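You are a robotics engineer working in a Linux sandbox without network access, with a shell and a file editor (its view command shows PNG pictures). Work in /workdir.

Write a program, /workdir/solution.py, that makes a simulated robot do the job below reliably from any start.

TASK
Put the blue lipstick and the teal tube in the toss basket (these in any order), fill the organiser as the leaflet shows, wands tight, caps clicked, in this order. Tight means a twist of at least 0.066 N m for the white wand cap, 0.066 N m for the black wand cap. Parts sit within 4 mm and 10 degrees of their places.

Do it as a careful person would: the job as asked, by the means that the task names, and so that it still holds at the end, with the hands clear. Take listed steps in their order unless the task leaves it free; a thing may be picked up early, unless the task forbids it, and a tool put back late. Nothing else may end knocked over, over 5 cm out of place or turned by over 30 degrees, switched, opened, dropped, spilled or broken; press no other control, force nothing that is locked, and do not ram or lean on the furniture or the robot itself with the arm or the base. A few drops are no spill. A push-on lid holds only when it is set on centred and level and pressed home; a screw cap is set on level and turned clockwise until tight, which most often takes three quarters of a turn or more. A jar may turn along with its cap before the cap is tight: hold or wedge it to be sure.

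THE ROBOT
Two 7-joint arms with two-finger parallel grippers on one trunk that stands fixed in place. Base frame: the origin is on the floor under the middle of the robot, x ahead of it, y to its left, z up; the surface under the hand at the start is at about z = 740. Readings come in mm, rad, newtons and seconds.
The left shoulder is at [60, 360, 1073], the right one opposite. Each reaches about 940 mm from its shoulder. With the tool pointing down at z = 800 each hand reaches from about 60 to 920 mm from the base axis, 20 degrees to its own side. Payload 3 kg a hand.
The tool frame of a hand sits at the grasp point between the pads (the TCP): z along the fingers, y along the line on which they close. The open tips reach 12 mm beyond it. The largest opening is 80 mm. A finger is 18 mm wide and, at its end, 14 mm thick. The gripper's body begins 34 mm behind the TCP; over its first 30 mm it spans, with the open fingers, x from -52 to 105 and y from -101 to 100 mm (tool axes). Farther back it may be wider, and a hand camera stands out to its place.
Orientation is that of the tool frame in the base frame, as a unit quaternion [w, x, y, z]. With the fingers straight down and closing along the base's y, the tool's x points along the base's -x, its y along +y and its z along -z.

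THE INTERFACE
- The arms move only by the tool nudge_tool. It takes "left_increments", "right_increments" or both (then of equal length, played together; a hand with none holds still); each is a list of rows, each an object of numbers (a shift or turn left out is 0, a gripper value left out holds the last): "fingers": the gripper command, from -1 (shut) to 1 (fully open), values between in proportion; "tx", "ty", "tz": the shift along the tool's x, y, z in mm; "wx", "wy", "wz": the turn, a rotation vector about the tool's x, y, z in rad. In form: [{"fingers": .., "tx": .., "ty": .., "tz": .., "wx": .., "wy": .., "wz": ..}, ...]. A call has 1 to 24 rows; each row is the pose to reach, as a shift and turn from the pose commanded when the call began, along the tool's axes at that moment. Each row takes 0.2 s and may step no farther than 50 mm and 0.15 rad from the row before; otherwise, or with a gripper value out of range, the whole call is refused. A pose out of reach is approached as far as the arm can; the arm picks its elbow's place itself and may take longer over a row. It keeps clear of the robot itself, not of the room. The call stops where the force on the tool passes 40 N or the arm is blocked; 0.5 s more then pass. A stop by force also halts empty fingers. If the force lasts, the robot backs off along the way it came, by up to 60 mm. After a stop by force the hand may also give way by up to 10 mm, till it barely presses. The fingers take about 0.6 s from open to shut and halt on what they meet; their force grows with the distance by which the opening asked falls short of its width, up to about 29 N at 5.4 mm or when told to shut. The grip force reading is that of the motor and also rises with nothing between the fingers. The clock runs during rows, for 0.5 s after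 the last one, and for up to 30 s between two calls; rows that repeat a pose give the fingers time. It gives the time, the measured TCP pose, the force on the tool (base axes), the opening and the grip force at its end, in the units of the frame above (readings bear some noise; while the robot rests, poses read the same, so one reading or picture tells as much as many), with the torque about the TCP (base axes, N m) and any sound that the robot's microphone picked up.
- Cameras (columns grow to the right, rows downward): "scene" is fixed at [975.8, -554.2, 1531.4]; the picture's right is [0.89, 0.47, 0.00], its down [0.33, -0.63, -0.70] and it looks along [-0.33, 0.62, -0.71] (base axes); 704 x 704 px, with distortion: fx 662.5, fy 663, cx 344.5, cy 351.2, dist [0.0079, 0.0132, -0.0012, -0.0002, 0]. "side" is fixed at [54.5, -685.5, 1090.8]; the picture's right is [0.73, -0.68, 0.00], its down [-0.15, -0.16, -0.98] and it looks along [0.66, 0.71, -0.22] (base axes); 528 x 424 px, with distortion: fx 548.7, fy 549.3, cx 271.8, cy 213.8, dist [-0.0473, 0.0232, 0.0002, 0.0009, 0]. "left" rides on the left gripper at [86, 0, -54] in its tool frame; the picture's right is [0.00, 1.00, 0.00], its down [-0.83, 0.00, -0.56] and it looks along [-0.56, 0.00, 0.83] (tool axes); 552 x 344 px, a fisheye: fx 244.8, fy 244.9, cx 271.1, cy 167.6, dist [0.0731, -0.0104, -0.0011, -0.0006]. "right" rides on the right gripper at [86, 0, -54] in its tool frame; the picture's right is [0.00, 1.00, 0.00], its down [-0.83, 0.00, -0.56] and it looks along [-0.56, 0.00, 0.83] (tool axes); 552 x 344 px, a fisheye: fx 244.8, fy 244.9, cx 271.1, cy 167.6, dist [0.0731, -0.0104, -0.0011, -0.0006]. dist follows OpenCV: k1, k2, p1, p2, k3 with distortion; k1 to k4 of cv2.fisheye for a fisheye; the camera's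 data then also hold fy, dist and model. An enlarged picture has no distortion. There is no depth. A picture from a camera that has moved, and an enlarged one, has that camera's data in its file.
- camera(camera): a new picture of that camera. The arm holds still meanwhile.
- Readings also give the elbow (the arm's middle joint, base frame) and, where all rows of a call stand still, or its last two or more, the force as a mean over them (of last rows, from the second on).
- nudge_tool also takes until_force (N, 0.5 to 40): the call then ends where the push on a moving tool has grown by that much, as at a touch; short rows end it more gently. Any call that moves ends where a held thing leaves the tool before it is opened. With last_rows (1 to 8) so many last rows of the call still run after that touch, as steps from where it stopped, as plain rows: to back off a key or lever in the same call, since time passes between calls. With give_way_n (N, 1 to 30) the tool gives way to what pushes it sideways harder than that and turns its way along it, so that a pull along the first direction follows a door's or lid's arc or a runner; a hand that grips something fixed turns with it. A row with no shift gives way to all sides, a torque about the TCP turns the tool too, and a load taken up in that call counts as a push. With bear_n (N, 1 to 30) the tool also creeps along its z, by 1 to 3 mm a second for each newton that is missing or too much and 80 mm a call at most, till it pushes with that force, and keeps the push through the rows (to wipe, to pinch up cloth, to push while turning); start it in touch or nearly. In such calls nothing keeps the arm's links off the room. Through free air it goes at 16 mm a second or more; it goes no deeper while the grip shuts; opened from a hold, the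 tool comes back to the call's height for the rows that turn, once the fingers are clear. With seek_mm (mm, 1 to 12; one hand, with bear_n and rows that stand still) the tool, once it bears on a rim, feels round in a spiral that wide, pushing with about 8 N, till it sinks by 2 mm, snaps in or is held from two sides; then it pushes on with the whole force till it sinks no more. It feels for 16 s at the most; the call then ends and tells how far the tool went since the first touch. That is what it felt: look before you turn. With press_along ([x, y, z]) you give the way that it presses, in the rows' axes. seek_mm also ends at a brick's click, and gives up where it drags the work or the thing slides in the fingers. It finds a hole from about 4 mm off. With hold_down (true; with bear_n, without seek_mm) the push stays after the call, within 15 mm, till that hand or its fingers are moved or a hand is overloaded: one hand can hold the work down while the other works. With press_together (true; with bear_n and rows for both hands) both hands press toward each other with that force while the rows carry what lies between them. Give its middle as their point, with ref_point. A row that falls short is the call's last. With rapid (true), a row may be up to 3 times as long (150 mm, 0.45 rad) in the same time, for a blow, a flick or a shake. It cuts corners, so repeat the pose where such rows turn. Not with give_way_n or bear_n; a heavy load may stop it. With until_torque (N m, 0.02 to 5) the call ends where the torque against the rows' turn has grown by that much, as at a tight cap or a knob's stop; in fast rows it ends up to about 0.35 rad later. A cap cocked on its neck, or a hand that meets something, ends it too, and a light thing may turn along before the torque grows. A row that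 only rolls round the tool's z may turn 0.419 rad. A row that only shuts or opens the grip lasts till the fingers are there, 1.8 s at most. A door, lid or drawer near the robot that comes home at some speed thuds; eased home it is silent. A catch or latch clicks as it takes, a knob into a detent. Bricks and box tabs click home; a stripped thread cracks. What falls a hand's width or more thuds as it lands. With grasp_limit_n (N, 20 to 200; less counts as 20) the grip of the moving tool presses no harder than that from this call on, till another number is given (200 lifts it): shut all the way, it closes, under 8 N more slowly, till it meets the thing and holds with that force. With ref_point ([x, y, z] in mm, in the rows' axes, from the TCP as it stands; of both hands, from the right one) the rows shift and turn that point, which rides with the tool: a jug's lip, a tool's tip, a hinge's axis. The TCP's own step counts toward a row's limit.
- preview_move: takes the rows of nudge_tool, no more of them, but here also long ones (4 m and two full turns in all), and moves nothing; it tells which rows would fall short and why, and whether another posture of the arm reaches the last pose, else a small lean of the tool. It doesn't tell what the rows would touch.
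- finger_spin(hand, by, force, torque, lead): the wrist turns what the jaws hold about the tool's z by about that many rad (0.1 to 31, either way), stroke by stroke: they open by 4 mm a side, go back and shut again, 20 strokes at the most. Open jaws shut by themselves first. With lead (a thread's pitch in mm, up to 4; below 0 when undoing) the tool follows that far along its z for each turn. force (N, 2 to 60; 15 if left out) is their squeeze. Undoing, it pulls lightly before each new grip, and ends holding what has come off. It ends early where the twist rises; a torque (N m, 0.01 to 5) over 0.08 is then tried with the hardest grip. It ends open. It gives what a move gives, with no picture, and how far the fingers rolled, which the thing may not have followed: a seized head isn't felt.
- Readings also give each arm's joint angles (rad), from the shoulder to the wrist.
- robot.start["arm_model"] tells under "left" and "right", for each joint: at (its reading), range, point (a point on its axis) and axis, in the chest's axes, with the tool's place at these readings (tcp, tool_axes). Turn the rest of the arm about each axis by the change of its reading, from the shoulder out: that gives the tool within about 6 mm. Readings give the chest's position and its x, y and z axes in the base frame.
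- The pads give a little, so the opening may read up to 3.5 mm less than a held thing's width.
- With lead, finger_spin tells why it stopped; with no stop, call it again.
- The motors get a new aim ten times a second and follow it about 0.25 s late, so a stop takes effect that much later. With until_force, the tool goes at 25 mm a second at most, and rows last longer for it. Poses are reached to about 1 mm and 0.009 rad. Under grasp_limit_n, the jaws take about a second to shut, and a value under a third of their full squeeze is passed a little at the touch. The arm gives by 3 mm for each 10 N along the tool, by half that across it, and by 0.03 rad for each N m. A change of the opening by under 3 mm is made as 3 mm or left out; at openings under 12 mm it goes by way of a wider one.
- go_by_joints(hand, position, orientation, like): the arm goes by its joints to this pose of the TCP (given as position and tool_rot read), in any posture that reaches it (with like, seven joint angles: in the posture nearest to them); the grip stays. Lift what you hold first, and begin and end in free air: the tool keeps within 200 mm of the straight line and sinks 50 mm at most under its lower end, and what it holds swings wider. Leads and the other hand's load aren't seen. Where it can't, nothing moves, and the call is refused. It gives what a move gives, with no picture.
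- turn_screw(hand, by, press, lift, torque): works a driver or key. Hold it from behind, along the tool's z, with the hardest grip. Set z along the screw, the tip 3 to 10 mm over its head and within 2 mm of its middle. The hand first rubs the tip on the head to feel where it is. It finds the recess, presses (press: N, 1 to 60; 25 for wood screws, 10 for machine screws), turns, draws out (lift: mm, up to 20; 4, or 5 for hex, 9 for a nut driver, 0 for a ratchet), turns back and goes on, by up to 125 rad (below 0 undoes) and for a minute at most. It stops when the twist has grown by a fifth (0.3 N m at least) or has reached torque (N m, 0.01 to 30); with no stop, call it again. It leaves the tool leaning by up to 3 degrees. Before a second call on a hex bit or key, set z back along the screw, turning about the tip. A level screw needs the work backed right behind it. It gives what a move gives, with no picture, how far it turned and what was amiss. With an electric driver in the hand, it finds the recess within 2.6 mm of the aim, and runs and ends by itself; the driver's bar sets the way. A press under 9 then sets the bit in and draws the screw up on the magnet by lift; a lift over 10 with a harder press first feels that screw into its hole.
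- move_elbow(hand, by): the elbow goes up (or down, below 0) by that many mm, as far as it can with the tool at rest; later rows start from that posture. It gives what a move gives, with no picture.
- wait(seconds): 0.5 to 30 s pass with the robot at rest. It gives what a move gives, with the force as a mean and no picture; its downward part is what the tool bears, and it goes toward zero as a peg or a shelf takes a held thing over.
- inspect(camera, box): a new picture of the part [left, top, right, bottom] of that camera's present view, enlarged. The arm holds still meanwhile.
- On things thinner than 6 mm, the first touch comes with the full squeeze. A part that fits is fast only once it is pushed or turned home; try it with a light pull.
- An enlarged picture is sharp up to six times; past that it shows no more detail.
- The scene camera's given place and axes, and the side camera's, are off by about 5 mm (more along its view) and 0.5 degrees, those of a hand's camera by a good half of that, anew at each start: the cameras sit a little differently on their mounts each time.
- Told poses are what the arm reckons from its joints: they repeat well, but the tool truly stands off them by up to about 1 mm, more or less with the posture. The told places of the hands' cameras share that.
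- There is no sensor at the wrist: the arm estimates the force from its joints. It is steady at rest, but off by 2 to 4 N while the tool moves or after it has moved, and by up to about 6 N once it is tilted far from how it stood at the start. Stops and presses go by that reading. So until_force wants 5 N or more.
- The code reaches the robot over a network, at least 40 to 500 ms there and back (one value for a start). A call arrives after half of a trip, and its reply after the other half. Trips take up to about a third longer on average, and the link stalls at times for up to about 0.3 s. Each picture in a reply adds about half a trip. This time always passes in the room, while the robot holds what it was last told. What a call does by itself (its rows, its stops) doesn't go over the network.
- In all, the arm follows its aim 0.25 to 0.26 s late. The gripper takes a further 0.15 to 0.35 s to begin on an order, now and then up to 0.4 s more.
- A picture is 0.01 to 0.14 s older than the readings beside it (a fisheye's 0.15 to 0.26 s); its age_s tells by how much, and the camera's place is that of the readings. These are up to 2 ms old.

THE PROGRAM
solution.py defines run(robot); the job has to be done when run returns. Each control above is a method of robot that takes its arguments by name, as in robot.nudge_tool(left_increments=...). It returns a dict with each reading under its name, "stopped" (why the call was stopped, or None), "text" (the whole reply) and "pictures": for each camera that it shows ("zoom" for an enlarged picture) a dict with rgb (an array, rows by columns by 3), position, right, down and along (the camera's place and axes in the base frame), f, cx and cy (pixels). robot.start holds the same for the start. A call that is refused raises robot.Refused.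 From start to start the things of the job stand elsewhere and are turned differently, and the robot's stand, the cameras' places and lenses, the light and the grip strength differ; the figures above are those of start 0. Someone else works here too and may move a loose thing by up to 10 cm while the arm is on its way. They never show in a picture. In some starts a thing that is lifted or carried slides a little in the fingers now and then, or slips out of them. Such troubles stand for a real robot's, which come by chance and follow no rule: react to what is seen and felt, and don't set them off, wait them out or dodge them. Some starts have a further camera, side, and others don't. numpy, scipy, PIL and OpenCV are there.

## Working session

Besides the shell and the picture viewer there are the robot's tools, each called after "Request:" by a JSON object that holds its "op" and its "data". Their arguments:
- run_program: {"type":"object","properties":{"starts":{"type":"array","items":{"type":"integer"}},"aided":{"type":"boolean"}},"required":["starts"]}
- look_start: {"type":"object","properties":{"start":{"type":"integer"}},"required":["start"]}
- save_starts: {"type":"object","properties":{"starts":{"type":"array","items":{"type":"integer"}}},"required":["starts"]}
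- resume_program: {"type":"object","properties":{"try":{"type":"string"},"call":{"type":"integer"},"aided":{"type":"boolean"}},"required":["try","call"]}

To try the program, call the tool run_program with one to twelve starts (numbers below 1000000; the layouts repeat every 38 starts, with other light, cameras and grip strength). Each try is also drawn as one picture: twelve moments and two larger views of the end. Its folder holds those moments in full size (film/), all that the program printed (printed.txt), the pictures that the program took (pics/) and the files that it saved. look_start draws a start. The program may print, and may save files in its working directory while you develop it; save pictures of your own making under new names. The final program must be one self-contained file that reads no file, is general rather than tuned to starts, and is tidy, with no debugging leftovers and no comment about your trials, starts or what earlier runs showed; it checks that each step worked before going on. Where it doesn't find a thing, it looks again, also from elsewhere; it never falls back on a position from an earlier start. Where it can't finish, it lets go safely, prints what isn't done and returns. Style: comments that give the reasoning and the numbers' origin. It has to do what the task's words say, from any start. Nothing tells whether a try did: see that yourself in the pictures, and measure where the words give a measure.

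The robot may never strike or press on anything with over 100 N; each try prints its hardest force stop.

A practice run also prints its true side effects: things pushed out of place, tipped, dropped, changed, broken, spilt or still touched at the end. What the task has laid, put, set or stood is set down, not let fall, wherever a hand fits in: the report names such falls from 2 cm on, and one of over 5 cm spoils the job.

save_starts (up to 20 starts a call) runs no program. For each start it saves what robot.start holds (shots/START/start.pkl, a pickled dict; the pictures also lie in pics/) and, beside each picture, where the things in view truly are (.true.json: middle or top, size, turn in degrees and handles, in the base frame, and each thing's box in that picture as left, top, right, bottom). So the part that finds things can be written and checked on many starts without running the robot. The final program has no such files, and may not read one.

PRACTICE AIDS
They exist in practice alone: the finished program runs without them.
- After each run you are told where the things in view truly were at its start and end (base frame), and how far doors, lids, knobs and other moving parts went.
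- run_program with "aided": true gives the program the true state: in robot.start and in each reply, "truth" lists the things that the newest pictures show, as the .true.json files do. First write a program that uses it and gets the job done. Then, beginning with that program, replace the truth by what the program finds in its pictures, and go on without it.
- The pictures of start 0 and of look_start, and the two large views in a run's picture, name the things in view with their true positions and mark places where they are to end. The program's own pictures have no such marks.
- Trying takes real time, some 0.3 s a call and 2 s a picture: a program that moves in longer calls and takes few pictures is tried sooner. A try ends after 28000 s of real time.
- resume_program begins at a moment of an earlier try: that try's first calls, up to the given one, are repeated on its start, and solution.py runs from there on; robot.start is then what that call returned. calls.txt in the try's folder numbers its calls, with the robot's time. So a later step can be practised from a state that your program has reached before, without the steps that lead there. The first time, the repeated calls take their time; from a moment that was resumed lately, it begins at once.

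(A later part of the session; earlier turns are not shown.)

```bash
cd /workdir; cat src/a_things.py src/b_see.py
```

```text
"""Sort the lip cosmetics: toss two, and fill the organiser as its leaflet shows.

The hand cameras do all the seeing. A survey finds the things by their colours, and the gold
frames of the organiser calibrate the cameras' mounts. Before every grip and every insertion
the edges of a solid model are fitted to a close picture. A planner picks the hand, its yaw and
its tilt by reach and clearance. Things are lowered by touch, and each step is checked.

Lengths are mm and angles degrees unless said otherwise; positions are in the base frame.
"""
import contextlib
import functools
import itertools
import math
from collections import namedtuple

import cv2
import numpy as np
from scipy.optimize import least_squares
from scipy.spatial import cKDTree
from scipy.spatial.transform import Rotation

TABLE = 740.0
X, Y, Z = np.eye(3)
HANDS = ('left', 'right')


class Trouble(Exception):
    """A step did not work; the text says what was seen or felt."""


def turn(axis, degrees):
    return Rotation.from_rotvec(np.asarray(axis) * math.radians(degrees)).as_matrix()


def unit(v):
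    return v / (np.linalg.norm(v, axis=-1, keepdims=True) + 1e-9)


def wrap(angle, period=360):
    return (angle + period / 2) % period - period / 2


def bearing(v):
    return math.degrees(math.atan2(v[1], v[0]))


def table_grid(xs, ys, height=0.0):
    x, y = np.meshgrid(xs, ys, indexing='ij')
    return np.stack([x, y, np.full(x.shape, TABLE + height)], -1)


# ----------------------------------------------------------------------------- the things
# A thing is a stack of parts along its own z. A part runs from height z0 to z1; its section
# is a rounded rectangle with the half sizes `foot` at z0 and `head` at z1. `rims` names the
# rims that make a sharp edge in a picture: 'f' the foot, 'b' and 'n' the back and the near half
# of the head. All sizes were measured in close pictures.
Part = namedtuple('Part', 'z0 z1 foot head corner rims')
BEVEL = 0.3  # upper rims are rounded, which draws their outline in by this much
# `bands` are (height, radius, colour) on its side, `grips` the heights at which the TCP may
# take it, `width` what the pads meet there, `period` the turn after which it looks the same.
Kind = namedtuple('Kind', 'parts bands grips width period')


def rod(z0, z1, radius, rims):
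    return Part(z0, z1, (radius, radius), (radius, radius), radius, rims)


def bar(z0, z1, half, corner, rims):
    return Part(z0, z1, (half, half), (half, half), corner, rims)


def open_lipstick(case, sleeve, top=68):
    """Taken by its sleeve, so that the pads never touch the soft bullet."""
    parts = [rod(0.6, 32, 9.9, 'fb'), rod(32, 54, 7.6, 'b'), rod(54, top, 6.1, 'f')]
    bands = [(8, 10, case), (24, 10, case), (44, 8, sleeve), (57, 4, 'bullet')]
    return Kind(parts, bands, (53, 58), 15.2, 0)


def lipstick_cap(colour):
    return Kind([rod(0, 44, 9.9, 'fb')], [(h, 10, colour) for h in (7, 22, 38)], (39, 43, 48), 20, 0)


def open_bottle(colour):
    """The glass is hard to see, so the model is the cream inside it, the shoulder and the neck."""
    parts = [bar(6, 58, 8.3, 2.7, 'fb'), bar(57.2, 58, 9.7, 2.5, 'bn'), rod(57, 66, 3.8, 'fb')]
    return Kind(parts, [(h, 8, colour) for h in (12, 25, 38, 52)], (53, 57, 62), 19, 90)


def sealed_bottle(colour, cap):
    parts = [bar(6, 56.5, 8.2, 2.5, 'f'), bar(56.5, 98, 9.5, 3, 'fbn')]
    bands = [(12, 8, colour), (26, 8, colour), (42, 8, colour), (72, 9, cap), (90, 9, cap)]
    return Kind(parts, bands, (90, 94), 19, 90)


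def wand(colour):
    parts = [rod(0, 12, 1.8, 'f'), rod(12, 46, 1.25, ''), bar(46, 86, 9.5, 3, 'fbn')]
    return Kind(parts, [(62, 9, colour), (72, 9, colour), (82, 9, colour)], (80, 83), 19, 90)


KINDS = {
    'blue lipstick': open_lipstick('blue', 'gold', top=60),
    'teal tube': Kind([rod(0, 18, 9.5, 'f'), Part(18, 82, (9, 9), (13.3, 0.7), 9, 'fb')],
                      [(24, 8, 'teal'), (45, 5, 'teal'), (68, 2, 'teal')], (58,), 12, 180),
    'pink lip cream': open_bottle('pink'),
    'purple lip cream': open_bottle('purple'),
    'orange lip cream': sealed_bottle('orange', 'gold'),
    'brown lip cream': sealed_bottle('brown', 'silver'),
    'white wand cap': wand('white'),
    'black wand cap': wand('black'),
    'gold lipstick': open_lipstick('gold', 'silver'),
    'black lipstick': open_lipstick('black', 'gold'),
    'red lipstick': open_lipstick('red', 'gold'),
    'green lipstick': Kind([rod(0, 76, 9.9, 'fb')], [(h, 10, 'green') for h in (8, 20, 52, 68)], (70, 74), 20, 0),
    'gold cap': lipstick_cap('gold'),
    'black cap': lipstick_cap('black'),
    'red cap': lipstick_cap('red'),
    'organiser': Kind([Part(0, 30, (90, 50), (90, 50), 2, '')], [], (), 0, 360),
    'basket': Kind([Part(0, 54, (56, 33), (66, 42.5), 13, 'fbn')], [], (), 0, 180),
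    'stand': Kind([Part(0, 58, (39, 18), (39, 18), 1, 'fbn')], [], (), 0, 360),
}

# The leaflet, read from the organiser's front (the side marked KEEP, its -y): the cell of each
# thing in the organiser's frame, and what goes on what.
CELLS = {'pink lip cream': (-60, 26), 'orange lip cream': (-20, 26),
         'purple lip cream': (20, 26), 'brown lip cream': (60, 26),
         'gold lipstick': (-60, -20), 'black lipstick': (-20, -20),
         'red lipstick': (20, -20), 'green lipstick': (60, -20)}
WANDS = {'white wand cap': 'pink lip cream', 'black wand cap': 'purple lip cream'}
CAPS = {'gold cap': 'gold lipstick', 'black cap': 'black lipstick', 'red cap': 'red lipstick'}
TOSS = ('blue lipstick', 'teal tube')
LOOSE = (*TOSS, *CELLS, *CAPS)
BASES = {**dict.fromkeys(TOSS, 'basket'), **dict.fromkeys(CELLS, 'organiser'), **WANDS, **CAPS}
CELL_FLOOR = 10.0    # above the organiser's underside
GIRTH = 9.7          # the height of a lying thing's axis: all are 19 to 20 across
FRAME_HALF = 13.6    # from a cell's middle to the middle of the 2 mm gold line round it
WAND_HOLES = {'white wand cap': (-22.5, 0, 12), 'black wand cap': (22.5, 0, 12)}  # tips in the stand


def section(half, corner, count):
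    """Evenly spaced points round a rounded rectangle."""
    corner = min(corner, *half)
    angles = (np.arange(65) + 0.5) * math.pi / 32
    ring = np.stack([np.cos(angles), np.sin(angles)], 1)
    ring = np.sign(ring) * (np.array(half) - corner) + corner * ring
    run = np.r_[0, np.cumsum(np.linalg.norm(np.diff(ring, axis=0), axis=1))]
    at = np.arange(count) * run[-1] / count
    return np.stack([np.interp(at, run, ring[:, 0]), np.interp(at, run, ring[:, 1])], 1)


class Body:
    """A thing at a place: `foot` is the middle of its underside, `axes` holds its x, y, z."""

    def __init__(self, name, foot, axes=np.eye(3)):
        self.name, self.kind = name, KINDS[name]
        self.foot, self.axes = np.array(foot, float), np.array(axes, float)
        self.height = self.kind.parts[-1].z1
        self.lying = bool(self.axes[2, 2] < 0.5)
        self.yaw = bearing(self.axes[:, 2 if self.lying else 0])  # of a lying thing: from its foot to its head
        self.middle = self.point(self.height / 2 * Z)

    def point(self, local):
        return self.foot + np.asarray(local, float) @ self.axes.T

    def local(self, points):
        return (np.asarray(points, float) - self.foot) @ self.axes

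    def moved(self, shift=np.zeros(3), rotation=np.eye(3), pivot=None):
        pivot = self.foot if pivot is None else pivot
        return Body(self.name, pivot + rotation @ (self.foot - pivot) + shift, rotation @ self.axes)

    def distance(self, points):
        """From its surface, below zero inside."""
        p = self.local(points)
        nearest = np.inf
        for part in self.kind.parts:
            share = np.clip((p[..., 2:] - part.z0) / (part.z1 - part.z0), 0, 1)
            half = np.array(part.foot) * (1 - share) + np.array(part.head) * share
            corner = np.minimum(part.corner, half.min(-1))
            q = np.abs(p[..., :2]) - half + corner[..., None]
            side = np.linalg.norm(np.maximum(q, 0), axis=-1) + np.minimum(q.max(-1), 0) - corner
            end = np.maximum(part.z0 - p[..., 2], p[..., 2] - part.z1)
            outside = np.hypot(np.maximum(side, 0), np.maximum(end, 0))
            nearest = np.minimum(nearest, outside + np.minimum(np.maximum(side, end), 0))
        return nearest

    def hides(self, points, eye):
        """Which of the points it hides from the eye: each ray is walked where it passes near."""
        size = math.hypot(self.height / 2, max(math.hypot(*p.head) for p in self.kind.parts))
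        rays = unit(eye - points)
        along = ((self.middle - points) * rays).sum(1)
        near = np.linalg.norm(points + along[:, None] * rays - self.middle, axis=1) < size
        steps = np.maximum(along[near, None] + np.linspace(-size, size, 60), 1.0)
        hidden = np.zeros(len(points), bool)
        hidden[near] = (self.distance(points[near, None] + steps[..., None] * rays[near, None]) < -0.45).any(1)
        return hidden

    def edges(self, eye):
        """Points on its rims and on its outline as seen from the eye, and their tangents."""
        points, tangents = [], []
        if self.name == 'organiser':
            for cell, side, along in itertools.product(CELLS.values(), (X, Y, -X, -Y), range(-9, 10, 3)):
                tangents.append(np.cross(Z, side))
                points.append(np.r_[cell, self.height] + FRAME_HALF * side + along * tangents[-1])
            return self.point(points), np.array(tangents) @ self.axes.T
        view = self.local(eye)[:2]
        for part in self.kind.parts:
            ends = []
            for z, half, bevel, back, near in ((part.z0, part.foot, 0, 'f', 'f'), (part.z1, part.head, BEVEL, 'b', 'n')):
                ring = np.c_[section(half, part.corner, 192), np.full(192, z)]
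                sight = ring[:, :2] - view
                aside = np.arctan2(sight[:, 0] * view[1] - sight[:, 1] * view[0], -sight @ view)
                ends.append(ring[[aside.argmin(), aside.argmax()]])
                along = unit(np.roll(ring, -1, 0) - np.roll(ring, 1, 0))
                outward = np.cross(along, Z)
                sharp = np.where((outward[:, :2] * sight).sum(1) < 0, near in part.rims, back in part.rims)
                sharp &= np.arange(192) % (4 if max(half) > 5 else 8) == 0
                points += list((ring - bevel * (Z + outward))[sharp])
                tangents += list(along[sharp])
            for low, high in zip(*ends):
                for share in np.linspace(0, 1, int((part.z1 - part.z0) / 2.5) + 3)[1:-1]:
                    points.append(low + share * (high - low))
                    tangents.append(unit(high - low))
        points, tangents = self.point(points), np.array(tangents) @ self.axes.T
        seen = ~self.hides(points, eye)
        return points[seen], tangents[seen]

    def skin(self):
        """Points on its surface, some 5 mm apart, for clearance checks. Bottles get their glass."""
        points = [(x, y, 30) for x in range(-80, 81, 10) for y in range(-40, 41, 10)] * (self.name == 'organiser')
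        for part in self.kind.parts:
            for share in np.linspace(0, 1, int((part.z1 - part.z0) / 8) + 2):
                half = np.array(part.foot) * (1 - share) + np.array(part.head) * share
                half = np.maximum(half, 9.5) if 'cream' in self.name and half[0] > 5 else half
                ring = section(half, part.corner, max(12, int(half.sum() * 0.8)))
                points += [(*p, part.z0 + share * (part.z1 - part.z0)) for p in ring]
        return self.point(points)


def resting(name, foot, yaw, lying=False):
    return Body(name, foot, turn(Z, yaw) @ turn(Y, 90 * lying))


def hand_boxes(gap):
    """The hand as boxes (low corner, high corner) in tool axes: the sizes given for it, made
    finer from pictures of one hand taken by the other. The first six are the fingers."""
    finger = [((-9, 0, -5), (9, 14, 12)), ((-10, 0, -14), (10, 20, -5)), ((-11, 0, -34), (11, 27, -14))]
    boxes = [np.array(box) + Y * gap / 2 for box in finger]
    boxes += [np.sort(box * (1, -1, 1), axis=0) for box in boxes]
    boxes += [((-21, -101, -50), (21, 101, -34)), ((-26, -101, -75), (26, 101, -50)),
              ((-33, -101, -105), (33, 101, -75)),                                   # body
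              ((-52, -25, -80), (-20, 25, -41)),                                     # box on its back
              ((76, -17, -85), (106, 17, -47)), ((20, -13, -102), (90, 13, -66)),    # camera, stalk
              ((-62, -62, -280), (62, 62, -100))]                                    # wrist
    return np.array(boxes, float)


# ----------------------------------------------------------------------------- pictures
# Colours as (lightness, red - green, blue - green), in natural logs of the ratio to the white
# table, which cancels the light and the camera's cast. The values are medians of the things.
COLOURS = {'red': (-1.0, 0.72, 0.06), 'pink': (-0.5, 0.46, 0.18), 'purple': (-0.7, 0.23, 0.33),
           'blue': (-1.0, -0.13, 0.48), 'teal': (-0.6, -0.47, 0.08), 'green': (-1.2, -0.21, -0.19),
           'gold': (-0.3, 0.10, -0.46), 'wood': (-0.62, 0.18, -0.31), 'orange': (-0.65, 0.45, -0.23),
           'brown': (-0.8, 0.21, -0.08), 'marble': (-0.15, 0.19, -0.03), 'bullet': (-0.9, 0.68, 0.06),
           'black': (-1.45, 0, 0), 'grey': (-0.8, 0, 0.02), 'silver': (-0.3, 0.03, -0.03),
           'white': (-0.3, 0.02, -0.03), 'table': (0, 0, 0)}
PALE = ('white', 'silver')  # these can't be told from the table


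class View:
    """A picture of a hand camera. `tool` is the hand's (position, axes, gap) at that moment,
    `white` the table's colour in this camera, `mount` the correction of the camera's place."""

    def __init__(self, picture, tool, white, mount):
        self.picture, self.tool, self.white = picture, tool, white
        self.rgb = picture['rgb'].astype(np.float32) / white.astype(np.float32)
        self.remount(mount)
        self.usable = self._usable()
        logs = np.log(cv2.GaussianBlur(self.rgb, (0, 0), 0.7) * 150 + 10)
        self.red, self.blue = logs[..., 0] - logs[..., 1], logs[..., 2] - logs[..., 1]
        # Exposure and shadows change, so lightness is counted from the table in this picture.
        light = logs.mean(2)
        neutral = (np.hypot(self.red, self.blue) < 0.1) & (self.usable > 0)
        self.light = light - (np.percentile(light[neutral], 65) if neutral.mean() > 0.15 else math.log(140))
        self.maps = {}

    def remount(self, mount):
        """`mount`: a shift (mm) and a turn (mrad) of the camera, in its own axes."""
        told = np.array([self.picture[key] for key in ('right', 'down', 'along')])
        self.eye = self.picture['position'] + mount[:3] @ told
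        self.axes = Rotation.from_rotvec(mount[3:] / 1000).as_matrix() @ told

    def project(self, points):
        p, c = self.picture, (np.asarray(points, float) - self.eye) @ self.axes.T
        if p.get('model') == 'fisheye':
            radius = np.hypot(c[..., 0], c[..., 1]) + 1e-9
            angle = np.minimum(np.arctan2(radius, c[..., 2]), 1.5)
            scale = angle * np.polyval([*p['dist'][::-1], 1], angle * angle) / radius
        else:
            scale = 1 / np.maximum(c[..., 2], 1e-3)
        return c[..., :2] * scale[..., None] * (p['f'], p.get('fy', p['f'])) + (p['cx'], p['cy'])

    def _usable(self):
        """1 where the picture shows the room: not the hand itself, nor the lens's dark rim."""
        rows, columns = self.rgb.shape[:2]
        mask = np.ones((rows, columns), np.uint8)
        position, axes, gap = self.tool
        lattice = np.array(list(itertools.product((0, 0.5, 1), repeat=3)))
        for low, high in hand_boxes(gap)[:7]:
            pixels = self.project(position + (low - 0.7 + lattice * (high - low + 1.4)) @ axes.T)
            cv2.fillConvexPoly(mask, cv2.convexHull(np.clip(pixels, -9999, 9999).astype(np.int32)), 0)
        if self.picture.get('model') == 'fisheye':
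            v, u = np.ogrid[:rows, :columns]
            mask[np.hypot(u - self.picture['cx'], v - self.picture['cy']) > 1.08 * self.picture['f']] = 0
        return mask.astype(np.float32)

    @staticmethod
    def read(image, pixels):
        """The image at these pixels, zero outside it."""
        flat = np.asarray(pixels, np.float32).reshape(-1, 2)
        padded = np.resize(flat, (-(-len(flat) // 512), 512, 2))  # remap wants a small rectangle
        values = cv2.remap(image, padded, None, cv2.INTER_LINEAR).reshape(-1, *image.shape[2:])
        return values[:len(flat)].reshape(pixels.shape[:-1] + image.shape[2:])

    def sample(self, image, points):
        return self.read(image, self.project(points))

    def shows(self, points):
        return self.sample(self.usable, points) > 0.99

    def colour(self, name):
        """How well each pixel matches a colour, 0 to 1. Shade, gloss and blur change lightness
        and saturation much more than hue, so the tolerance is narrow only across the hue."""
        if name not in self.maps:
            light, red, blue = COLOURS[name]
            strength, dl = math.hypot(red, blue), self.light - light
            if strength > 0.1:
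                along = np.maximum((self.red * red + self.blue * blue) / strength, 0.01)
                across = (self.red * blue - self.blue * red) / strength
                spread = 0.02 + along * (0.3 if name == 'bullet' else 0.09)
                miss = (np.log(along / strength) / 0.42) ** 2 + (across / spread) ** 2 + (dl / 0.35) ** 2
            else:
                dl = {'black': np.maximum(dl, 0), 'table': np.minimum(dl, 0)}.get(name, dl)
                spread = 0.05 if name in ('table', 'grey') else 0.1
                miss = ((self.red - red) ** 2 + (self.blue - blue) ** 2) / spread ** 2 + (dl / 0.33) ** 2
            self.maps[name] = np.exp(-miss / 2).astype(np.float32)
        return self.maps[name]

    def gold(self):
        """Yellowness, in which the organiser's frames stand out from both marble and holes."""
        if 'yellowness' not in self.maps:
            self.maps['yellowness'] = np.maximum(-self.blue, 0)
        return self.maps['yellowness']

    def profiles(self, points, tangents, reach, gold):
        """Edge strength (0 to 1) along the normal of each model edge, out to `reach` mm.
        Returns it with the pixels, the normals and the scale in pixels a mm."""
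        pixels = self.project(points)
        along = unit(self.project(points + 0.1 * tangents) - pixels)
        normals = along[:, ::-1] * (1, -1)
        scale = self.picture['f'] / np.median(np.linalg.norm(points - self.eye, axis=1))
        half, span = int(reach * scale) + 2, max(2, round(2 * scale)) if gold else 1
        line = pixels[:, None] + np.arange(-half - span, half + span + 1)[:, None] * normals[:, None]
        if 'smooth' not in self.maps:
            self.maps['smooth'] = cv2.GaussianBlur(self.rgb, (0, 0), 0.8)
        image = self.gold() if gold else self.maps['smooth']
        values = sum(self.read(image, line + aside * along[:, None]) for aside in (-1.5, 0, 1.5)) / 3
        before, after = values[:, :-2 * span], values[:, 2 * span:]
        if gold:  # the middle of a line 2 mm wide
            values = cv2.GaussianBlur(values, (0, 1), 0.6 * scale)
            strength = np.maximum(values[:, span:-span] - (before + after) / 2, 0) / 0.08
        else:  # a step, with a change of colour counting double since shadows have none
            grey = (after - before).mean(2)
            tint = ((after - before - grey[..., None]) ** 2).sum(2)
            strength = np.sqrt(grey ** 2 + 2 * tint) / (cv2.blur((before + after).mean(2) / 2, (9, 1)) + 0.3) / 0.06
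        return strength / (1 + strength) * (self.read(self.usable, line[:, span:-span]) > 0.99), pixels, normals, scale


# ----------------------------------------------------------------------------- fitting edges
Fit = namedtuple('Fit', 'body quality matches')
# How a fit may move a body. It searches the plane of the first two columns of `frame` and turns
# about the third; `slack` is the expected error of its 3 shifts (mm) and 3 turns (degrees).
Freedom = namedtuple('Freedom', 'frame pivot slack')


def visible_edges(view, body, others):
    points, tangents = body.edges(view.eye)
    keep = view.shows(points)
    for other in others:
        keep &= ~other.hides(points, view.eye)
    return points[keep], tangents[keep]


def edge_rates(view, points, pixels, normals, freedom):
    """How many pixels each edge moves along its normal for a mm, or a degree, of each freedom."""
    moves = [np.broadcast_to(axis, points.shape) for axis in freedom.frame.T]
    moves += [np.cross(axis, points - freedom.pivot) * math.pi / 180 for axis in freedom.frame.T]
    return np.stack([((view.project(points + 0.1 * m) - pixels) * normals).sum(1) * 10 for m in moves], 1)


def search_edges(views, body, others, freedom, reach):
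    """The shift within `reach` that lays the most model edges on edges of the pictures."""
    steps = np.linspace(-reach, reach, 2 * int(min(reach / 0.4, 20)) + 1)
    shifts = np.array(list(itertools.product(steps, steps)))
    total, count = np.zeros(len(shifts)), 0
    for view in views:
        points, tangents = visible_edges(view, body, others)
        if len(points) < 8:
            continue
        strength, pixels, normals, scale = view.profiles(points, tangents, 1.5 * reach + 1, body.name == 'organiser')
        strength = cv2.dilate(strength, np.ones((1, 2 * int(scale * (steps[1] - steps[0]) * 0.6) + 1)))
        strength -= strength.mean(1, keepdims=True)  # an edge in a busy place proves little
        offsets = edge_rates(view, points, pixels, normals, freedom)[:, :2] @ shifts.T
        index = np.clip(np.rint(offsets).astype(int) + strength.shape[1] // 2, 0, strength.shape[1] - 1)
        total += np.take_along_axis(strength, index, 1).sum(0)
        count += len(points)
    return total.max() / (count + 10), body.moved(freedom.frame[:, :2] @ shifts[total.argmax()])


def refine_edges(views, body, others, freedom, windows=(1.2, 0.8, 0.5, 0.4)):
    """Robust least squares on the nearest edges, in ever narrower windows (mm)."""
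    done, fit = np.zeros(6), Fit(body, 0.0, [])
    for window in windows:
        rates, misses, weights, matches = [], [], [], []
        for view in views:
            points, tangents = visible_edges(view, body, others)
            if len(points) < 8:
                continue
            strength, pixels, normals, scale = view.profiles(points, tangents, 2 * window, body.name == 'organiser')
            offsets = np.arange(1, strength.shape[1] - 1) - strength.shape[1] // 2
            before, at, after = strength[:, :-2], strength[:, 1:-1], strength[:, 2:]
            peaks = at * (at >= before) * (at > after) * np.exp(-(offsets / max(window * scale, 1.2)) ** 2 / 2)
            pick = np.arange(len(peaks)), peaks.argmax(1)
            bend = np.minimum(before[pick] - 2 * at[pick] + after[pick], -1e-6)
            found = offsets[pick[1]] + np.clip((before[pick] - after[pick]) / bend / 2, -0.5, 0.5)
            rates.append(edge_rates(view, points, pixels, normals, freedom) / scale)
            misses.append(found / scale)
            weights.append(np.clip(peaks[pick] * 2.5 - 0.5, 0, 1))
            matches.append((view, body.local(points), pixels + found[:, None] * normals, normals / scale, weights[-1]))
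        if not rates:
            break
        rates, misses, weights = map(np.concatenate, (rates, misses, weights))
        prior, step = np.diag(1 / np.square(freedom.slack)), np.zeros(6)
        for _ in range(4):
            w = weights / (1 + ((misses - rates @ step) / (window / 2)) ** 2) / 0.4 ** 2
            step = np.linalg.solve(rates.T @ (w[:, None] * rates) + prior, rates.T @ (w * misses) - prior @ done)
        done += step
        rotation = Rotation.from_rotvec(freedom.frame @ np.radians(step[3:])).as_matrix()
        body = body.moved(freedom.frame @ step[:3], rotation, freedom.pivot)
        fit = Fit(body, weights.sum() / (len(weights) + 10), matches)
    return fit


def fit_edges(views, body, others, freedom, reach, turns=(0,)):
    """Search, then refine. `quality` is the share of the model's edges that were found."""
    others = [o for o in others if o.name != body.name and np.linalg.norm(o.foot - body.foot) < 200]
    starts = [body.moved(rotation=turn(freedom.frame[:, 2], t), pivot=freedom.pivot) for t in turns]
    found = sorted((search_edges(views, start, others, freedom, reach) for start in starts), key=lambda f: -f[0])
    return max((refine_edges(views, start, others, freedom) for _, start in found[:2]), key=lambda f: f.quality)


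def fit_held(view, load, others, pivot):
    """The grip tells a held thing's place better than a picture does along the camera's sight.
    What it can't tell is how far the thing has slid along itself since, so that is searched for."""
    others = [other for other in others if np.linalg.norm(other.foot - load.foot) < 200]
    freedom = Freedom(load.axes[:, [0, 2, 1]], pivot, (0.15, 0.5, 0.3, 0.3, 0.3, 0.3))
    fits = {slide: refine_edges([view], load.moved(-slide * load.axes[:, 2]), others, freedom, (0.8, 0.5)) for slide in (0, *range(-8, -1), *range(2, 17))}
    return fits[max(fits, key=lambda slide: fits[slide].quality + 0.07 * (slide == 0))]


def fit_resting(views, body, others, reach, yaw_known=False):
    """For a thing that stands or lies at a known height."""
    period = body.kind.period
    if body.lying:
        turns = range(-4, 5, 4) if yaw_known else range(-16, 17, 4)
    else:
        turns = (0,) if not period else (-4, 0, 4) if yaw_known else range(0, period, 9)
    slack = (20, 20, 0.001, 0.001, 0.001, 20 if len(turns) > 1 else 0.001)
    return fit_edges(views, body, others, Freedom(np.eye(3), body.middle, slack), reach, turns)
```

```bash
cd /workdir; cat src/c_find.py src/d_arm.py
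```

```text
# ----------------------------------------------------------------------------- finding by colour
AREA = (330, 1030, -520, 700)  # the table as far as the hands reach: x from, to, y from, to
# The leaflet is an A3 sheet leaning back at 60 degrees. Its reddish drawings of the organiser
# cover these rectangles: across from, to (rightward from its middle), up from, to.
DRAWINGS = ((-192, -110, 36, 68), (-90, 43, 30, 84), (58, 196, 34, 108), (-194, -105, 178, 212),
            (-88, -6, 176, 208), (14, 96, 176, 208), (114, 196, 176, 208))
LEAFLET_UP = np.array([0.5, 0, 0.866])


def likeness(views, name, feet, axis=Z):
    """For each of the feet, how much the pictures look as if that thing were there with its z
    along `axis`, 0 to 1: its colour bands must be where they belong, and stop at its outline."""
    kind = KINDS[name]
    first, last = kind.bands[0], kind.bands[-1]
    total, weight = np.zeros(len(feet)), np.zeros(len(feet))
    for view in views:
        sight = view.eye - (feet + 30 * axis)
        facing = unit(sight - np.outer(sight @ axis, axis))
        aside = np.cross(axis, facing)
        match, shown = 0, np.ones(len(feet), bool)
        for height, radius, colour in kind.bands:
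            pixels = view.project(feet + height * axis + radius * facing)
            match += np.log(0.04 + view.read(view.colour(colour), pixels))
            shown &= view.read(view.usable, pixels) > 0.99
        match = np.exp(match / len(kind.bands)) - 0.04
        beyond = [(first[2], (first[0] + 10) * axis + side * 15 * aside) for side in (-1, 1)]
        beyond += [(first[2], -8 * axis + 13 * facing), (last[2], (kind.parts[-1].z1 + 8) * axis - 13 * facing)]
        for colour, offset in beyond:
            if colour not in PALE:
                match *= 1 - 0.6 * view.sample(view.colour(colour), feet + offset)
        # A view counts for more when it is near and shows the thing from the side.
        worth = shown * (unit(sight) * facing).sum(1) * (300 / np.linalg.norm(sight, axis=1)) ** 2
        total += worth * match
        weight += worth
    return total / (weight + 0.2)


def looks_like(views, body):
    return likeness(views, body.name, body.foot[None], body.axes[:, 2])[0]


def blend(views, image_of, points):
    """The mean over the views that show each point, the near ones counting for more."""
    total = weight = 0
    for view in views:
        pixels = view.project(points)
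        worth = view.read(view.usable, pixels) * (300 / np.linalg.norm(points - view.eye, axis=-1)) ** 3
        total, weight = total + worth * view.read(image_of(view), pixels), weight + worth
    return total / (weight + 0.03)


def nearest(views, point, count=4):
    """The views that show the point from closest."""
    return sorted(views, key=lambda view: (not view.shows(point), np.linalg.norm(view.eye - point)))[:count]


def top_pattern(name, u, v):
    """Where a big thing's top has its colour, and the regions where it must not."""
    half = KINDS[name].parts[0].head
    out = np.maximum(abs(u) - half[0], abs(v) - half[1])
    around = (out > 5) & (out < 14)
    if name == 'organiser':
        cell = np.min([np.maximum(abs(u - x), abs(v - y)) for x, y in CELLS.values()], 0)
        return (out < -1) & (cell > 15), [cell < 11, around]
    return (out < -1) & (out > -12), [around]


def find_big(views, name, colour, count):
    """The `count` best places for the organiser, the basket or the stand, as (score, body),
    by matching its top in the plane at its height."""
    grid = table_grid(np.arange(AREA[0] - 100, AREA[1] + 100, 3.0), np.arange(AREA[2] - 100, AREA[3] + 100, 3.0),
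                      KINDS[name].parts[0].z1)
    image = blend(views, lambda view: view.colour(colour), grid).astype(np.float32)
    offsets = table_grid(*[np.arange(-120, 121, 3.0)] * 2) * (1, 1, 0)
    yaws, scores = np.arange(0, 180, 5), []
    for yaw in yaws:
        inside, outsides = top_pattern(name, *(offsets @ turn(Z, yaw)).transpose(2, 0, 1)[:2])
        pattern = inside / inside.sum() - sum(o / o.sum() for o in outsides) / len(outsides)
        scores.append(cv2.filter2D(image, -1, pattern.astype(np.float32), borderType=cv2.BORDER_CONSTANT))
    best, found = np.max(scores, 0), []
    for _ in range(count):
        at = np.unravel_index(best.argmax(), best.shape)
        yaw = yaws[np.argmax([score[at] for score in scores])]
        found.append((best[at], Body(name, (*grid[at][:2], TABLE), turn(Z, yaw))))
        best[np.linalg.norm(grid - grid[at], axis=-1) < 50] = -1
    return found


def facing_front(views, organiser):
    """The cells look the same from both sides; the gold word KEEP marks the front."""
    flipped = organiser.moved(rotation=turn(Z, 180), pivot=organiser.point((0, 3, 0)))
    word = np.array([(x, y, 30) for x in range(-18, 19) for y in range(-46, -37)], float)
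    return max((organiser, flipped), key=lambda body: blend(views, View.gold, body.point(word)).mean())


def find_leaflet(views):
    """The leaflet as (middle of its foot, axes), by sweeping its plane through the pictures."""
    across, up = np.arange(-AREA[3], -AREA[2], 6.0), np.arange(8, 225, 8.0)
    u, v = np.meshgrid(np.arange(-222, 223, 6.0), up, indexing='ij')
    pattern = sum((u > a) & (u < b) & (v > c) & (v < d) for a, b, c, d in DRAWINGS).astype(np.float32)
    reddish = {view: np.clip(view.red / 0.12, 0, 1) for view in views}

    def match(x, yaw):
        axes = turn(Z, yaw)
        points = (x, 0, TABLE) - across[:, None, None] * axes[:, 1] + up[:, None] * (axes @ LEAFLET_UP)
        image = blend(views, reddish.get, points).astype(np.float32)
        scores = cv2.matchTemplate(image, pattern, cv2.TM_CCOEFF_NORMED)[:, 0]
        return scores.max(), x, yaw, (x, 0, TABLE) - (across[scores.argmax()] + 222) * axes[:, 1]

    _, x, _, _ = max(match(x, 0) for x in range(700, 1080, 10))
    _, _, yaw, foot = max(match(x + dx, yaw) for dx in range(-15, 16, 3) for yaw in range(-4, 5))
    return foot, turn(Z, yaw)


def leaflet_points(foot, axes):
    """Its face and the sides of its easel, set proud by the sweep's error of 4 mm and 2 degrees."""
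    face = [u * Y + v * LEAFLET_UP for u in range(-216, 217, 12) for v in range(0, 301, 12)]
    sides = [(0.5 * v, u, h) for u in (-216, 216) for v in range(0, 301, 30) for h in np.arange(0, 0.866 * v, 20)]
    points = np.array(face + sides)
    return foot + (points - (4 + 0.03 * abs(points[:, 1:2])) * X) @ axes.T


def under_leaflet(leaflet, points, margin):
    local = (points - leaflet[0]) @ leaflet[1]
    return (local[..., 0] > -margin) & (abs(local[..., 1]) < 216 + margin)


def bare_share(views, points):
    """In what share of the views one sees bare table top through each point."""
    def bare(view):
        if 'bare' not in view.maps:
            view.maps['bare'] = cv2.erode((view.colour('table') > 0.25).astype(np.float32), np.ones((3, 3)))
        return view.maps['bare']
    return blend(views, bare, points)


def covered(views, grid, leaflet):
    """Where on the grid something hides the table: beyond its front edge, and not the leaflet."""
    bare = bare_share(views, grid + 8 * Z) > 0.55
    return ~bare & (np.cumsum(bare, 0) > 3) & ~under_leaflet(leaflet, grid, 5), bare


def find_clutter(views, known, leaflet):
    """What else stands about, as points on its hull, and the spots where the table is clear.
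    Where the table is hidden something stands, no higher than where the pictures see past it."""
    grid = table_grid(np.arange(AREA[0], AREA[1] + 30, 10.0), np.arange(AREA[2], AREA[3] + 100, 10.0))
    taken, bare = covered(views, grid, leaflet)
    taken &= ~under_leaflet(leaflet, grid, 25)
    for body in known:
        taken &= body.distance(grid + 15 * Z) > 25
    taken = cv2.morphologyEx(taken.astype(np.uint8), cv2.MORPH_OPEN, np.ones((2, 2))) > 0
    levels = np.arange(15, 280, 15.0)
    solid = np.zeros(taken.shape + levels.shape, bool)
    solid[taken] = np.cumsum(bare_share(views, grid[taken][:, None] + levels[:, None] * Z) > 0.4, 1) == 0
    core = np.all([np.roll(solid, s, axis) for axis, s in ((0, 1), (0, -1), (1, 1), (1, -1), (2, -1))], 0)
    clear = cv2.erode((bare & ~under_leaflet(leaflet, grid, 0)).astype(np.uint8), np.ones((9, 9)), borderValue=0) > 0
    return (grid[:, :, None] + levels[:, None] * Z)[solid & ~core], grid[clear]


def open_places(views, known, leaflet):
    """Where on the table a small thing could be: not bare, and not taken by a known thing."""
    feet = table_grid(np.arange(*AREA[:2], 3.0), np.arange(*AREA[2:], 3.0))
    feet = feet[covered(views, feet, leaflet)[0]]
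    for body in known:
        feet = feet[body.distance(feet + 12 * Z) > 8]
    return feet


def find_standing(views, names, feet, wrong=()):
    """Gives each name its best place, as {name: (score, body)}. The surest goes first, and no
    two share a place; `wrong` are bodies that a close look has refuted."""
    scores, found = {name: likeness(views, name, feet) for name in names}, {}
    for body in wrong:
        if body.name in scores:
            scores[body.name] *= np.linalg.norm(feet - body.foot, axis=1) > 25
    while scores and len(feet):
        name = max(scores, key=lambda n: scores[n].max())
        score = scores.pop(name)
        apart = np.linalg.norm(feet - feet[score.argmax()], axis=1)
        peak = np.maximum(score - 0.7 * score.max(), 0) * (apart < 12) + 1e-9 * (apart == 0)
        found[name] = score.max(), Body(name, peak @ feet / peak.sum())
        for other in scores.values():
            other *= apart > 18
    return found


def find_lying(views, name, places):
    """The likeliest ways, as (score, body), in which the thing lies across one of the places."""
    found, middle = [], np.mean([band[0] for band in KINDS[name].bands])
    for yaw in range(0, 360, 10):
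        axis = turn(Z, yaw) @ X
        feet = places + GIRTH * Z - middle * axis
        score = likeness(views, name, feet, axis)
        found.append((score.max(), resting(name, feet[score.argmax()], yaw, lying=True)))
    return sorted(found, key=lambda f: -f[0])


def area_in_basket(view, name, basket):
    """How many square mm of the basket's floor show the thing's colour."""
    floor = basket.point([(x, y, 12) for x in range(-56, 57, 2) for y in range(-33, 34, 2)])
    return 4 * (view.sample(view.colour(KINDS[name].bands[0][2]) * view.usable, floor) > 0.3).sum()


def fit_stand(views, stand, others, reach):
    """Fits the stand by its own edges; the quality also counts the two wands in their holes."""
    wands = [wand_in(stand, name) for name in WANDS]
    fit = fit_resting(views, stand, others + wands, reach, yaw_known=True)
    caps = [fit_resting(views, wand_in(fit.body, name), [fit.body] + wands, 3, yaw_known=True) for name in WANDS]
    return fit._replace(quality=math.prod(f.quality for f in caps + [fit]) ** (1 / 3))


def find_stand(views, near):
    """The fit of the wand stand. A black cap over wood marks one end, and the wood tells
    which way it runs from there. Other things have these colours too, so places close to the
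    point `near` are tried first, and the edges decide."""
    def wood(points):
        return blend(views, lambda view: view.colour('wood'), points)

    feet = table_grid(np.arange(*AREA[:2], 3.0), np.arange(*AREA[2:], 3.0)).reshape(-1, 3)
    score = likeness(views, 'black wand cap', feet + 12 * Z) * wood(feet + 25 * Z)
    score /= 1 + (np.linalg.norm(feet - near, axis=1) / 300) ** 2
    inside = [(x, y, z) for x in (-33, -11, 11, 33) for y in (-12, 12) for z in (15, 45)]
    found = []
    for _ in range(3):
        end = feet[score.argmax()]
        score *= np.linalg.norm(feet - end, axis=1) > 50
        stands = [Body('stand', end + (x, y, 0) - turn(Z, yaw) @ (22.5 * X), turn(Z, yaw))
                  for yaw in range(0, 360, 6) for x in (-6, 0, 6) for y in (-6, 0, 6)]
        stand = stands[wood(np.array([s.point(inside) for s in stands])).mean(1).argmax()]
        found.append(fit_stand(nearest(views, end), stand, [], 9))
    return max(found, key=lambda f: f.quality)


def wand_in(stand, name):
    return Body(name, stand.point(WAND_HOLES[name]), stand.axes)


def calibrate(views, organiser):
    """The mount of one camera from its pictures of the organiser, taken at different yaws: only
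    the true mount lets all of them agree on where the organiser is. Returns (mount, organiser)."""
    matches = []
    for view in views:
        loose = Freedom(np.eye(3), organiser.point((0, 0, 30)), (20, 20, 10, 1, 1, 10))
        starts = [fit_edges([view], organiser.moved(lift * Z), [], loose, 16, (-4, 0, 4)) for lift in (-6, 0, 6)]
        fit = refine_edges([view], max(starts, key=lambda f: f.quality).body, [], loose)
        if fit.quality < 0.3:
            raise Trouble('the organiser is not clear in a calibration picture')
        matches += fit.matches

    def placed(x):
        return organiser.moved((x[6], x[7], 0), turn(Z, x[8]))

    def misses(x):
        result = [x[:3] / 6, x[3:6] / 10]  # the mounts are off by some mm and some mrad
        for view, points, pixels, normals, weights in matches:
            view.remount(x[:6])
            result.append(((view.project(placed(x).point(points)) - pixels) * normals).sum(1) * weights / 0.3)
        return np.concatenate(result)

    solution = least_squares(misses, np.zeros(9), loss='soft_l1')
    if np.percentile(abs(solution.fun[6:]), 80) > 1.5:
        raise Trouble('the calibration pictures disagree about the organiser')
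    return solution.x[:6], placed(solution.x)


# ----------------------------------------------------------------------------- the arms
# The fingers point down. `yaw` turns the hand about the vertical (at 0 the camera is on the
# robot's side and the fingers close along y); it is not wrapped, as the wrist can't turn
# endlessly. `tilt` leans the fingers away from the camera's side, about the line they close on.
class Pose(namedtuple('Pose', 'position yaw tilt')):
    def axes(self):
        return turn(Z, self.yaw) @ np.diag([-1.0, 1, -1]) @ turn(Y, -self.tilt)

    def shifted(self, shift):
        return Pose(self.position + shift, self.yaw, self.tilt)

    def at_height(self, z):
        return self.shifted((z - self.position[2]) * Z)

    def apart(self, other):
        """In mm, with a degree counted as one."""
        return np.linalg.norm(other.position - self.position) + math.hypot(other.yaw - self.yaw, other.tilt - self.tilt)

    def towards(self, other, step=45, angle=7.5):
        """Poses on the way to the other; the steps keep under a row's 50 mm and 0.15 rad."""
        count = max(1, math.ceil(max(np.linalg.norm(other.position - self.position) / step,
                                     math.hypot(other.yaw - self.yaw, other.tilt - self.tilt) / angle)))
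        return [Pose(*(a + (b - a) * i / count for a, b in zip(self, other))) for i in range(1, count + 1)]


def holding(held, foot, yaw, lying=False):
    """The pose at this yaw that has the held thing (a body in tool axes) upright, or lying, at `foot`."""
    up = held.axes[:, 2]
    pose = Pose(foot, yaw, wrap(math.degrees(math.atan2(-up[0], -up[2])) - 90 * lying, 180))
    return pose.shifted(-pose.axes @ held.foot)


def in_hand(name, grip, tilt, ahead=0.0):
    """A thing in tool axes, held at the height `grip` so that it is upright at that tilt. The pads
    reach past the TCP, so a tilted hand can also take a thing whose axis is a little `ahead`."""
    axes = Pose(None, 0, tilt).axes.T
    return Body(name, axes @ (ahead * X - grip * Z), axes)


class Arm:
    """One arm with its hand and its camera."""
    STRETCH = 712  # shoulder to wrist: 719 by the arm's model, less a margin from the straight elbow

    def __init__(self, robot, hand):
        self.robot, self.hand, self.side = robot, hand, 1 if hand == 'left' else -1
        start = robot.start
        self.shoulder = start['chest position'] + np.array(start['arm_model'][hand]['point'][0]) @ start['chest axes']
        self.home = Pose(np.array([330, 500 * self.side, 1030.0]), 0, 0)  # out of the other's way
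        self.pose, self.clicked = Pose(None, 0.0, 0.0), False
        self.held = None  # the thing in the fingers, as a body in tool axes
        self.read(start)
        self.first_joints = self.joints
        self.mount, self.white = np.zeros(6), np.full(3, 150)
        self.lens = self.view(start['pictures'][hand])

    def read(self, reply):
        w, *xyz = reply[f'{self.hand}_tool_rot']
        self.axes = Rotation.from_quat([*xyz, w]).as_matrix()
        self.gap = reply[f'{self.hand}_finger_gap']
        yaw = self.pose.yaw + wrap(bearing(self.axes[:, 1]) - 90 - self.pose.yaw)
        tilt = math.degrees(math.atan2(-self.axes[2, 0], -self.axes[2, 2]))
        self.pose = Pose(np.array(reply[f'{self.hand}_position'], float), yaw, tilt)
        self.joints = [float(angle) for angle in reply[f'{self.hand}_joint angles']]
        self.force, self.moment = reply[f'{self.hand}_ft_force'][2], reply[f'{self.hand}_moment'][2]  # both vertical
        self.clicked |= 'snap' in reply['text']
        if self.held and (self.gap < 2 or 'left the tool' in (reply['stopped'] or '')):
            name, self.held = self.held.name, None
            raise Trouble(f'the {name} slipped out of the fingers')
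        return reply

    def winding(self):
        """Over many moves the elbow wanders sideways: the arm's lengthwise joints wind up (rad)."""
        return max(abs(self.joints[2]), abs(self.joints[4]))

    def unwind(self):
        """At home, where the hand is free to swing, it takes up a posture like its first."""
        *xyz, w = Rotation.from_matrix(self.home.axes).as_quat().tolist()
        return self.read(self.robot.go_by_joints(hand=self.hand, position=self.home.position.tolist(),
                                                 orientation=[w, *xyz], like=self.first_joints))

    def stretch(self, pose):
        """The wrist is 207 behind the TCP and 88 off the tool's axis, towards the shoulder."""
        line = pose.position - self.shoulder
        along = line @ pose.axes[:, 2]
        return math.hypot(along - 207, math.sqrt(max(line @ line - along ** 2, 0)) - 88)

    def twist(self, pose):
        """How far the last joint is from the middle of its range, which is 164 degrees either
        way. That middle lies 45 degrees inward of the way the arm points."""
        return pose.yaw - bearing(pose.position - self.shoulder) + 45 * self.side

    def reaches(self, pose):
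        """The limit on y keeps the hand off the other one at its home."""
        return abs(self.twist(pose)) < 158 and 260 < self.stretch(pose) < self.STRETCH and self.side * pose.position[1] > -270

    def send(self, shifts, turns, **options):
        """Shifts (base axes) and turns (tool axes) are counted from the measured pose, so each
        move also takes out what the one before it missed."""
        rows = [dict(zip(('tx', 'ty', 'tz', 'wx', 'wy', 'wz'), map(float, (*shift @ self.axes, *rotation))))
                for shift, rotation in zip(shifts, turns)]
        return self.read(self.robot.nudge_tool(**{f'{self.hand}_increments': rows}, **options))

    def relative(self, start, poses, **options):
        """Moves as from `start` through the poses. Counted from a pose that it was sent to, the
        arm doesn't press ever harder against a thing that keeps it from getting there."""
        return self.send([p.position - start.position for p in poses],
                         [Rotation.from_matrix(start.axes.T @ p.axes).as_rotvec() for p in poses], **options)

    def follow(self, poses, **options):
        """Goes through the poses, in calls of at most 24 rows and less than half a turn."""
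        while True:
            poses = self.pose.towards(poses[0]) + poses[1:]
            rows = list(itertools.takewhile(lambda p: abs(p.yaw - self.pose.yaw) < 165, poses[:24]))
            reply = self.send([p.position - self.pose.position for p in rows],
                              [Rotation.from_matrix(self.axes.T @ p.axes).as_rotvec() for p in rows], **options)
            if reply['stopped']:
                raise Trouble(f"a move was stopped: {reply['stopped']}")
            if self.pose.apart(rows[-1]) > 6:
                self.settle()
                if self.pose.apart(rows[-1]) > 6:
                    raise Trouble(f'the {self.hand} arm fell short of a pose')
            poses = poses[len(rows):]
            if not poses:
                return

    def go(self, pose, step=45, angle=7.5, **options):
        self.follow(self.pose.towards(pose, step, angle), **options)

    def slide(self, shift, step, **options):
        """A straight move that leaves the orientation alone."""
        count = min(24, int(np.linalg.norm(shift) / step) + 1)
        return self.send([shift * (i + 1) / count for i in range(count)], np.zeros((count, 3)), **options)

    def rise_to(self, z):
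        if self.slide(max(z - self.pose.position[2], 1) * Z, 10)['stopped']:
            raise Trouble(f'the {self.hand} hand is held back')

    def set_gap(self, gap, **options):
        rows = [{'fingers': min(gap, 80) / 40 - 1}, {}, {}]
        return self.read(self.robot.nudge_tool(**{f'{self.hand}_increments': rows}, **options))

    def settle(self):
        """A picture is older than the pose told with it, so the arm must have come to rest."""
        for _ in range(8):
            before = self.pose.position
            reply = self.read(self.robot.wait(seconds=0.5))
            if np.linalg.norm(self.pose.position - before) < 0.25:
                break
        return reply

    def view(self, picture):
        return View(picture, (self.pose.position, self.axes, self.gap), self.white, self.mount)

    def look(self):
        self.settle()
        return self.view(self.robot.camera(camera=self.hand)['pictures'][self.hand])

    def zoom(self, points, margin=12):
        """An enlarged picture of the points; a box under a sixth of the picture adds no detail."""
        self.settle()
        self.lens.remount(self.mount)
        pixels = self.lens.project(self.lens.tool[0] + (points - self.pose.position) @ self.axes @ self.lens.tool[1].T)
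        size = np.array(self.lens.rgb.shape[1::-1])
        pixels = np.clip(pixels, 0, size)
        half = int(np.clip(np.ptp(pixels, axis=0).max() / 2 + margin, size[0] / 12, size[1] / 2 - 1))
        u, v = np.clip((pixels.min(0) + pixels.max(0)) / 2, half, size - half).astype(int).tolist()
        box = [u - half, v - half, u + half, v + half]
        return self.view(self.robot.inspect(camera=self.hand, box=box)['pictures']['zoom'])

    def load(self):
        """The held thing in the base frame."""
        return Body(self.held.name, self.pose.position + self.axes @ self.held.foot, self.axes @ self.held.axes)

    def grasp(self, body):
        """Notes a thing that the jaws have shut on; they centre it and turn it square to them."""
        up, foot = body.axes[:, 2] @ self.axes, (body.foot - self.pose.position) @ self.axes
        grip = -foot @ up
        axes = Pose(None, 0, math.degrees(math.atan2(-up[0], -up[2]))).axes.T
        self.held = Body(body.name, (foot + grip * up) * (1, 0, 1) - grip * axes[:, 2], axes)

    def hold(self, body):
        self.held = Body(body.name, (body.foot - self.pose.position) @ self.axes, self.axes.T @ body.axes)
```

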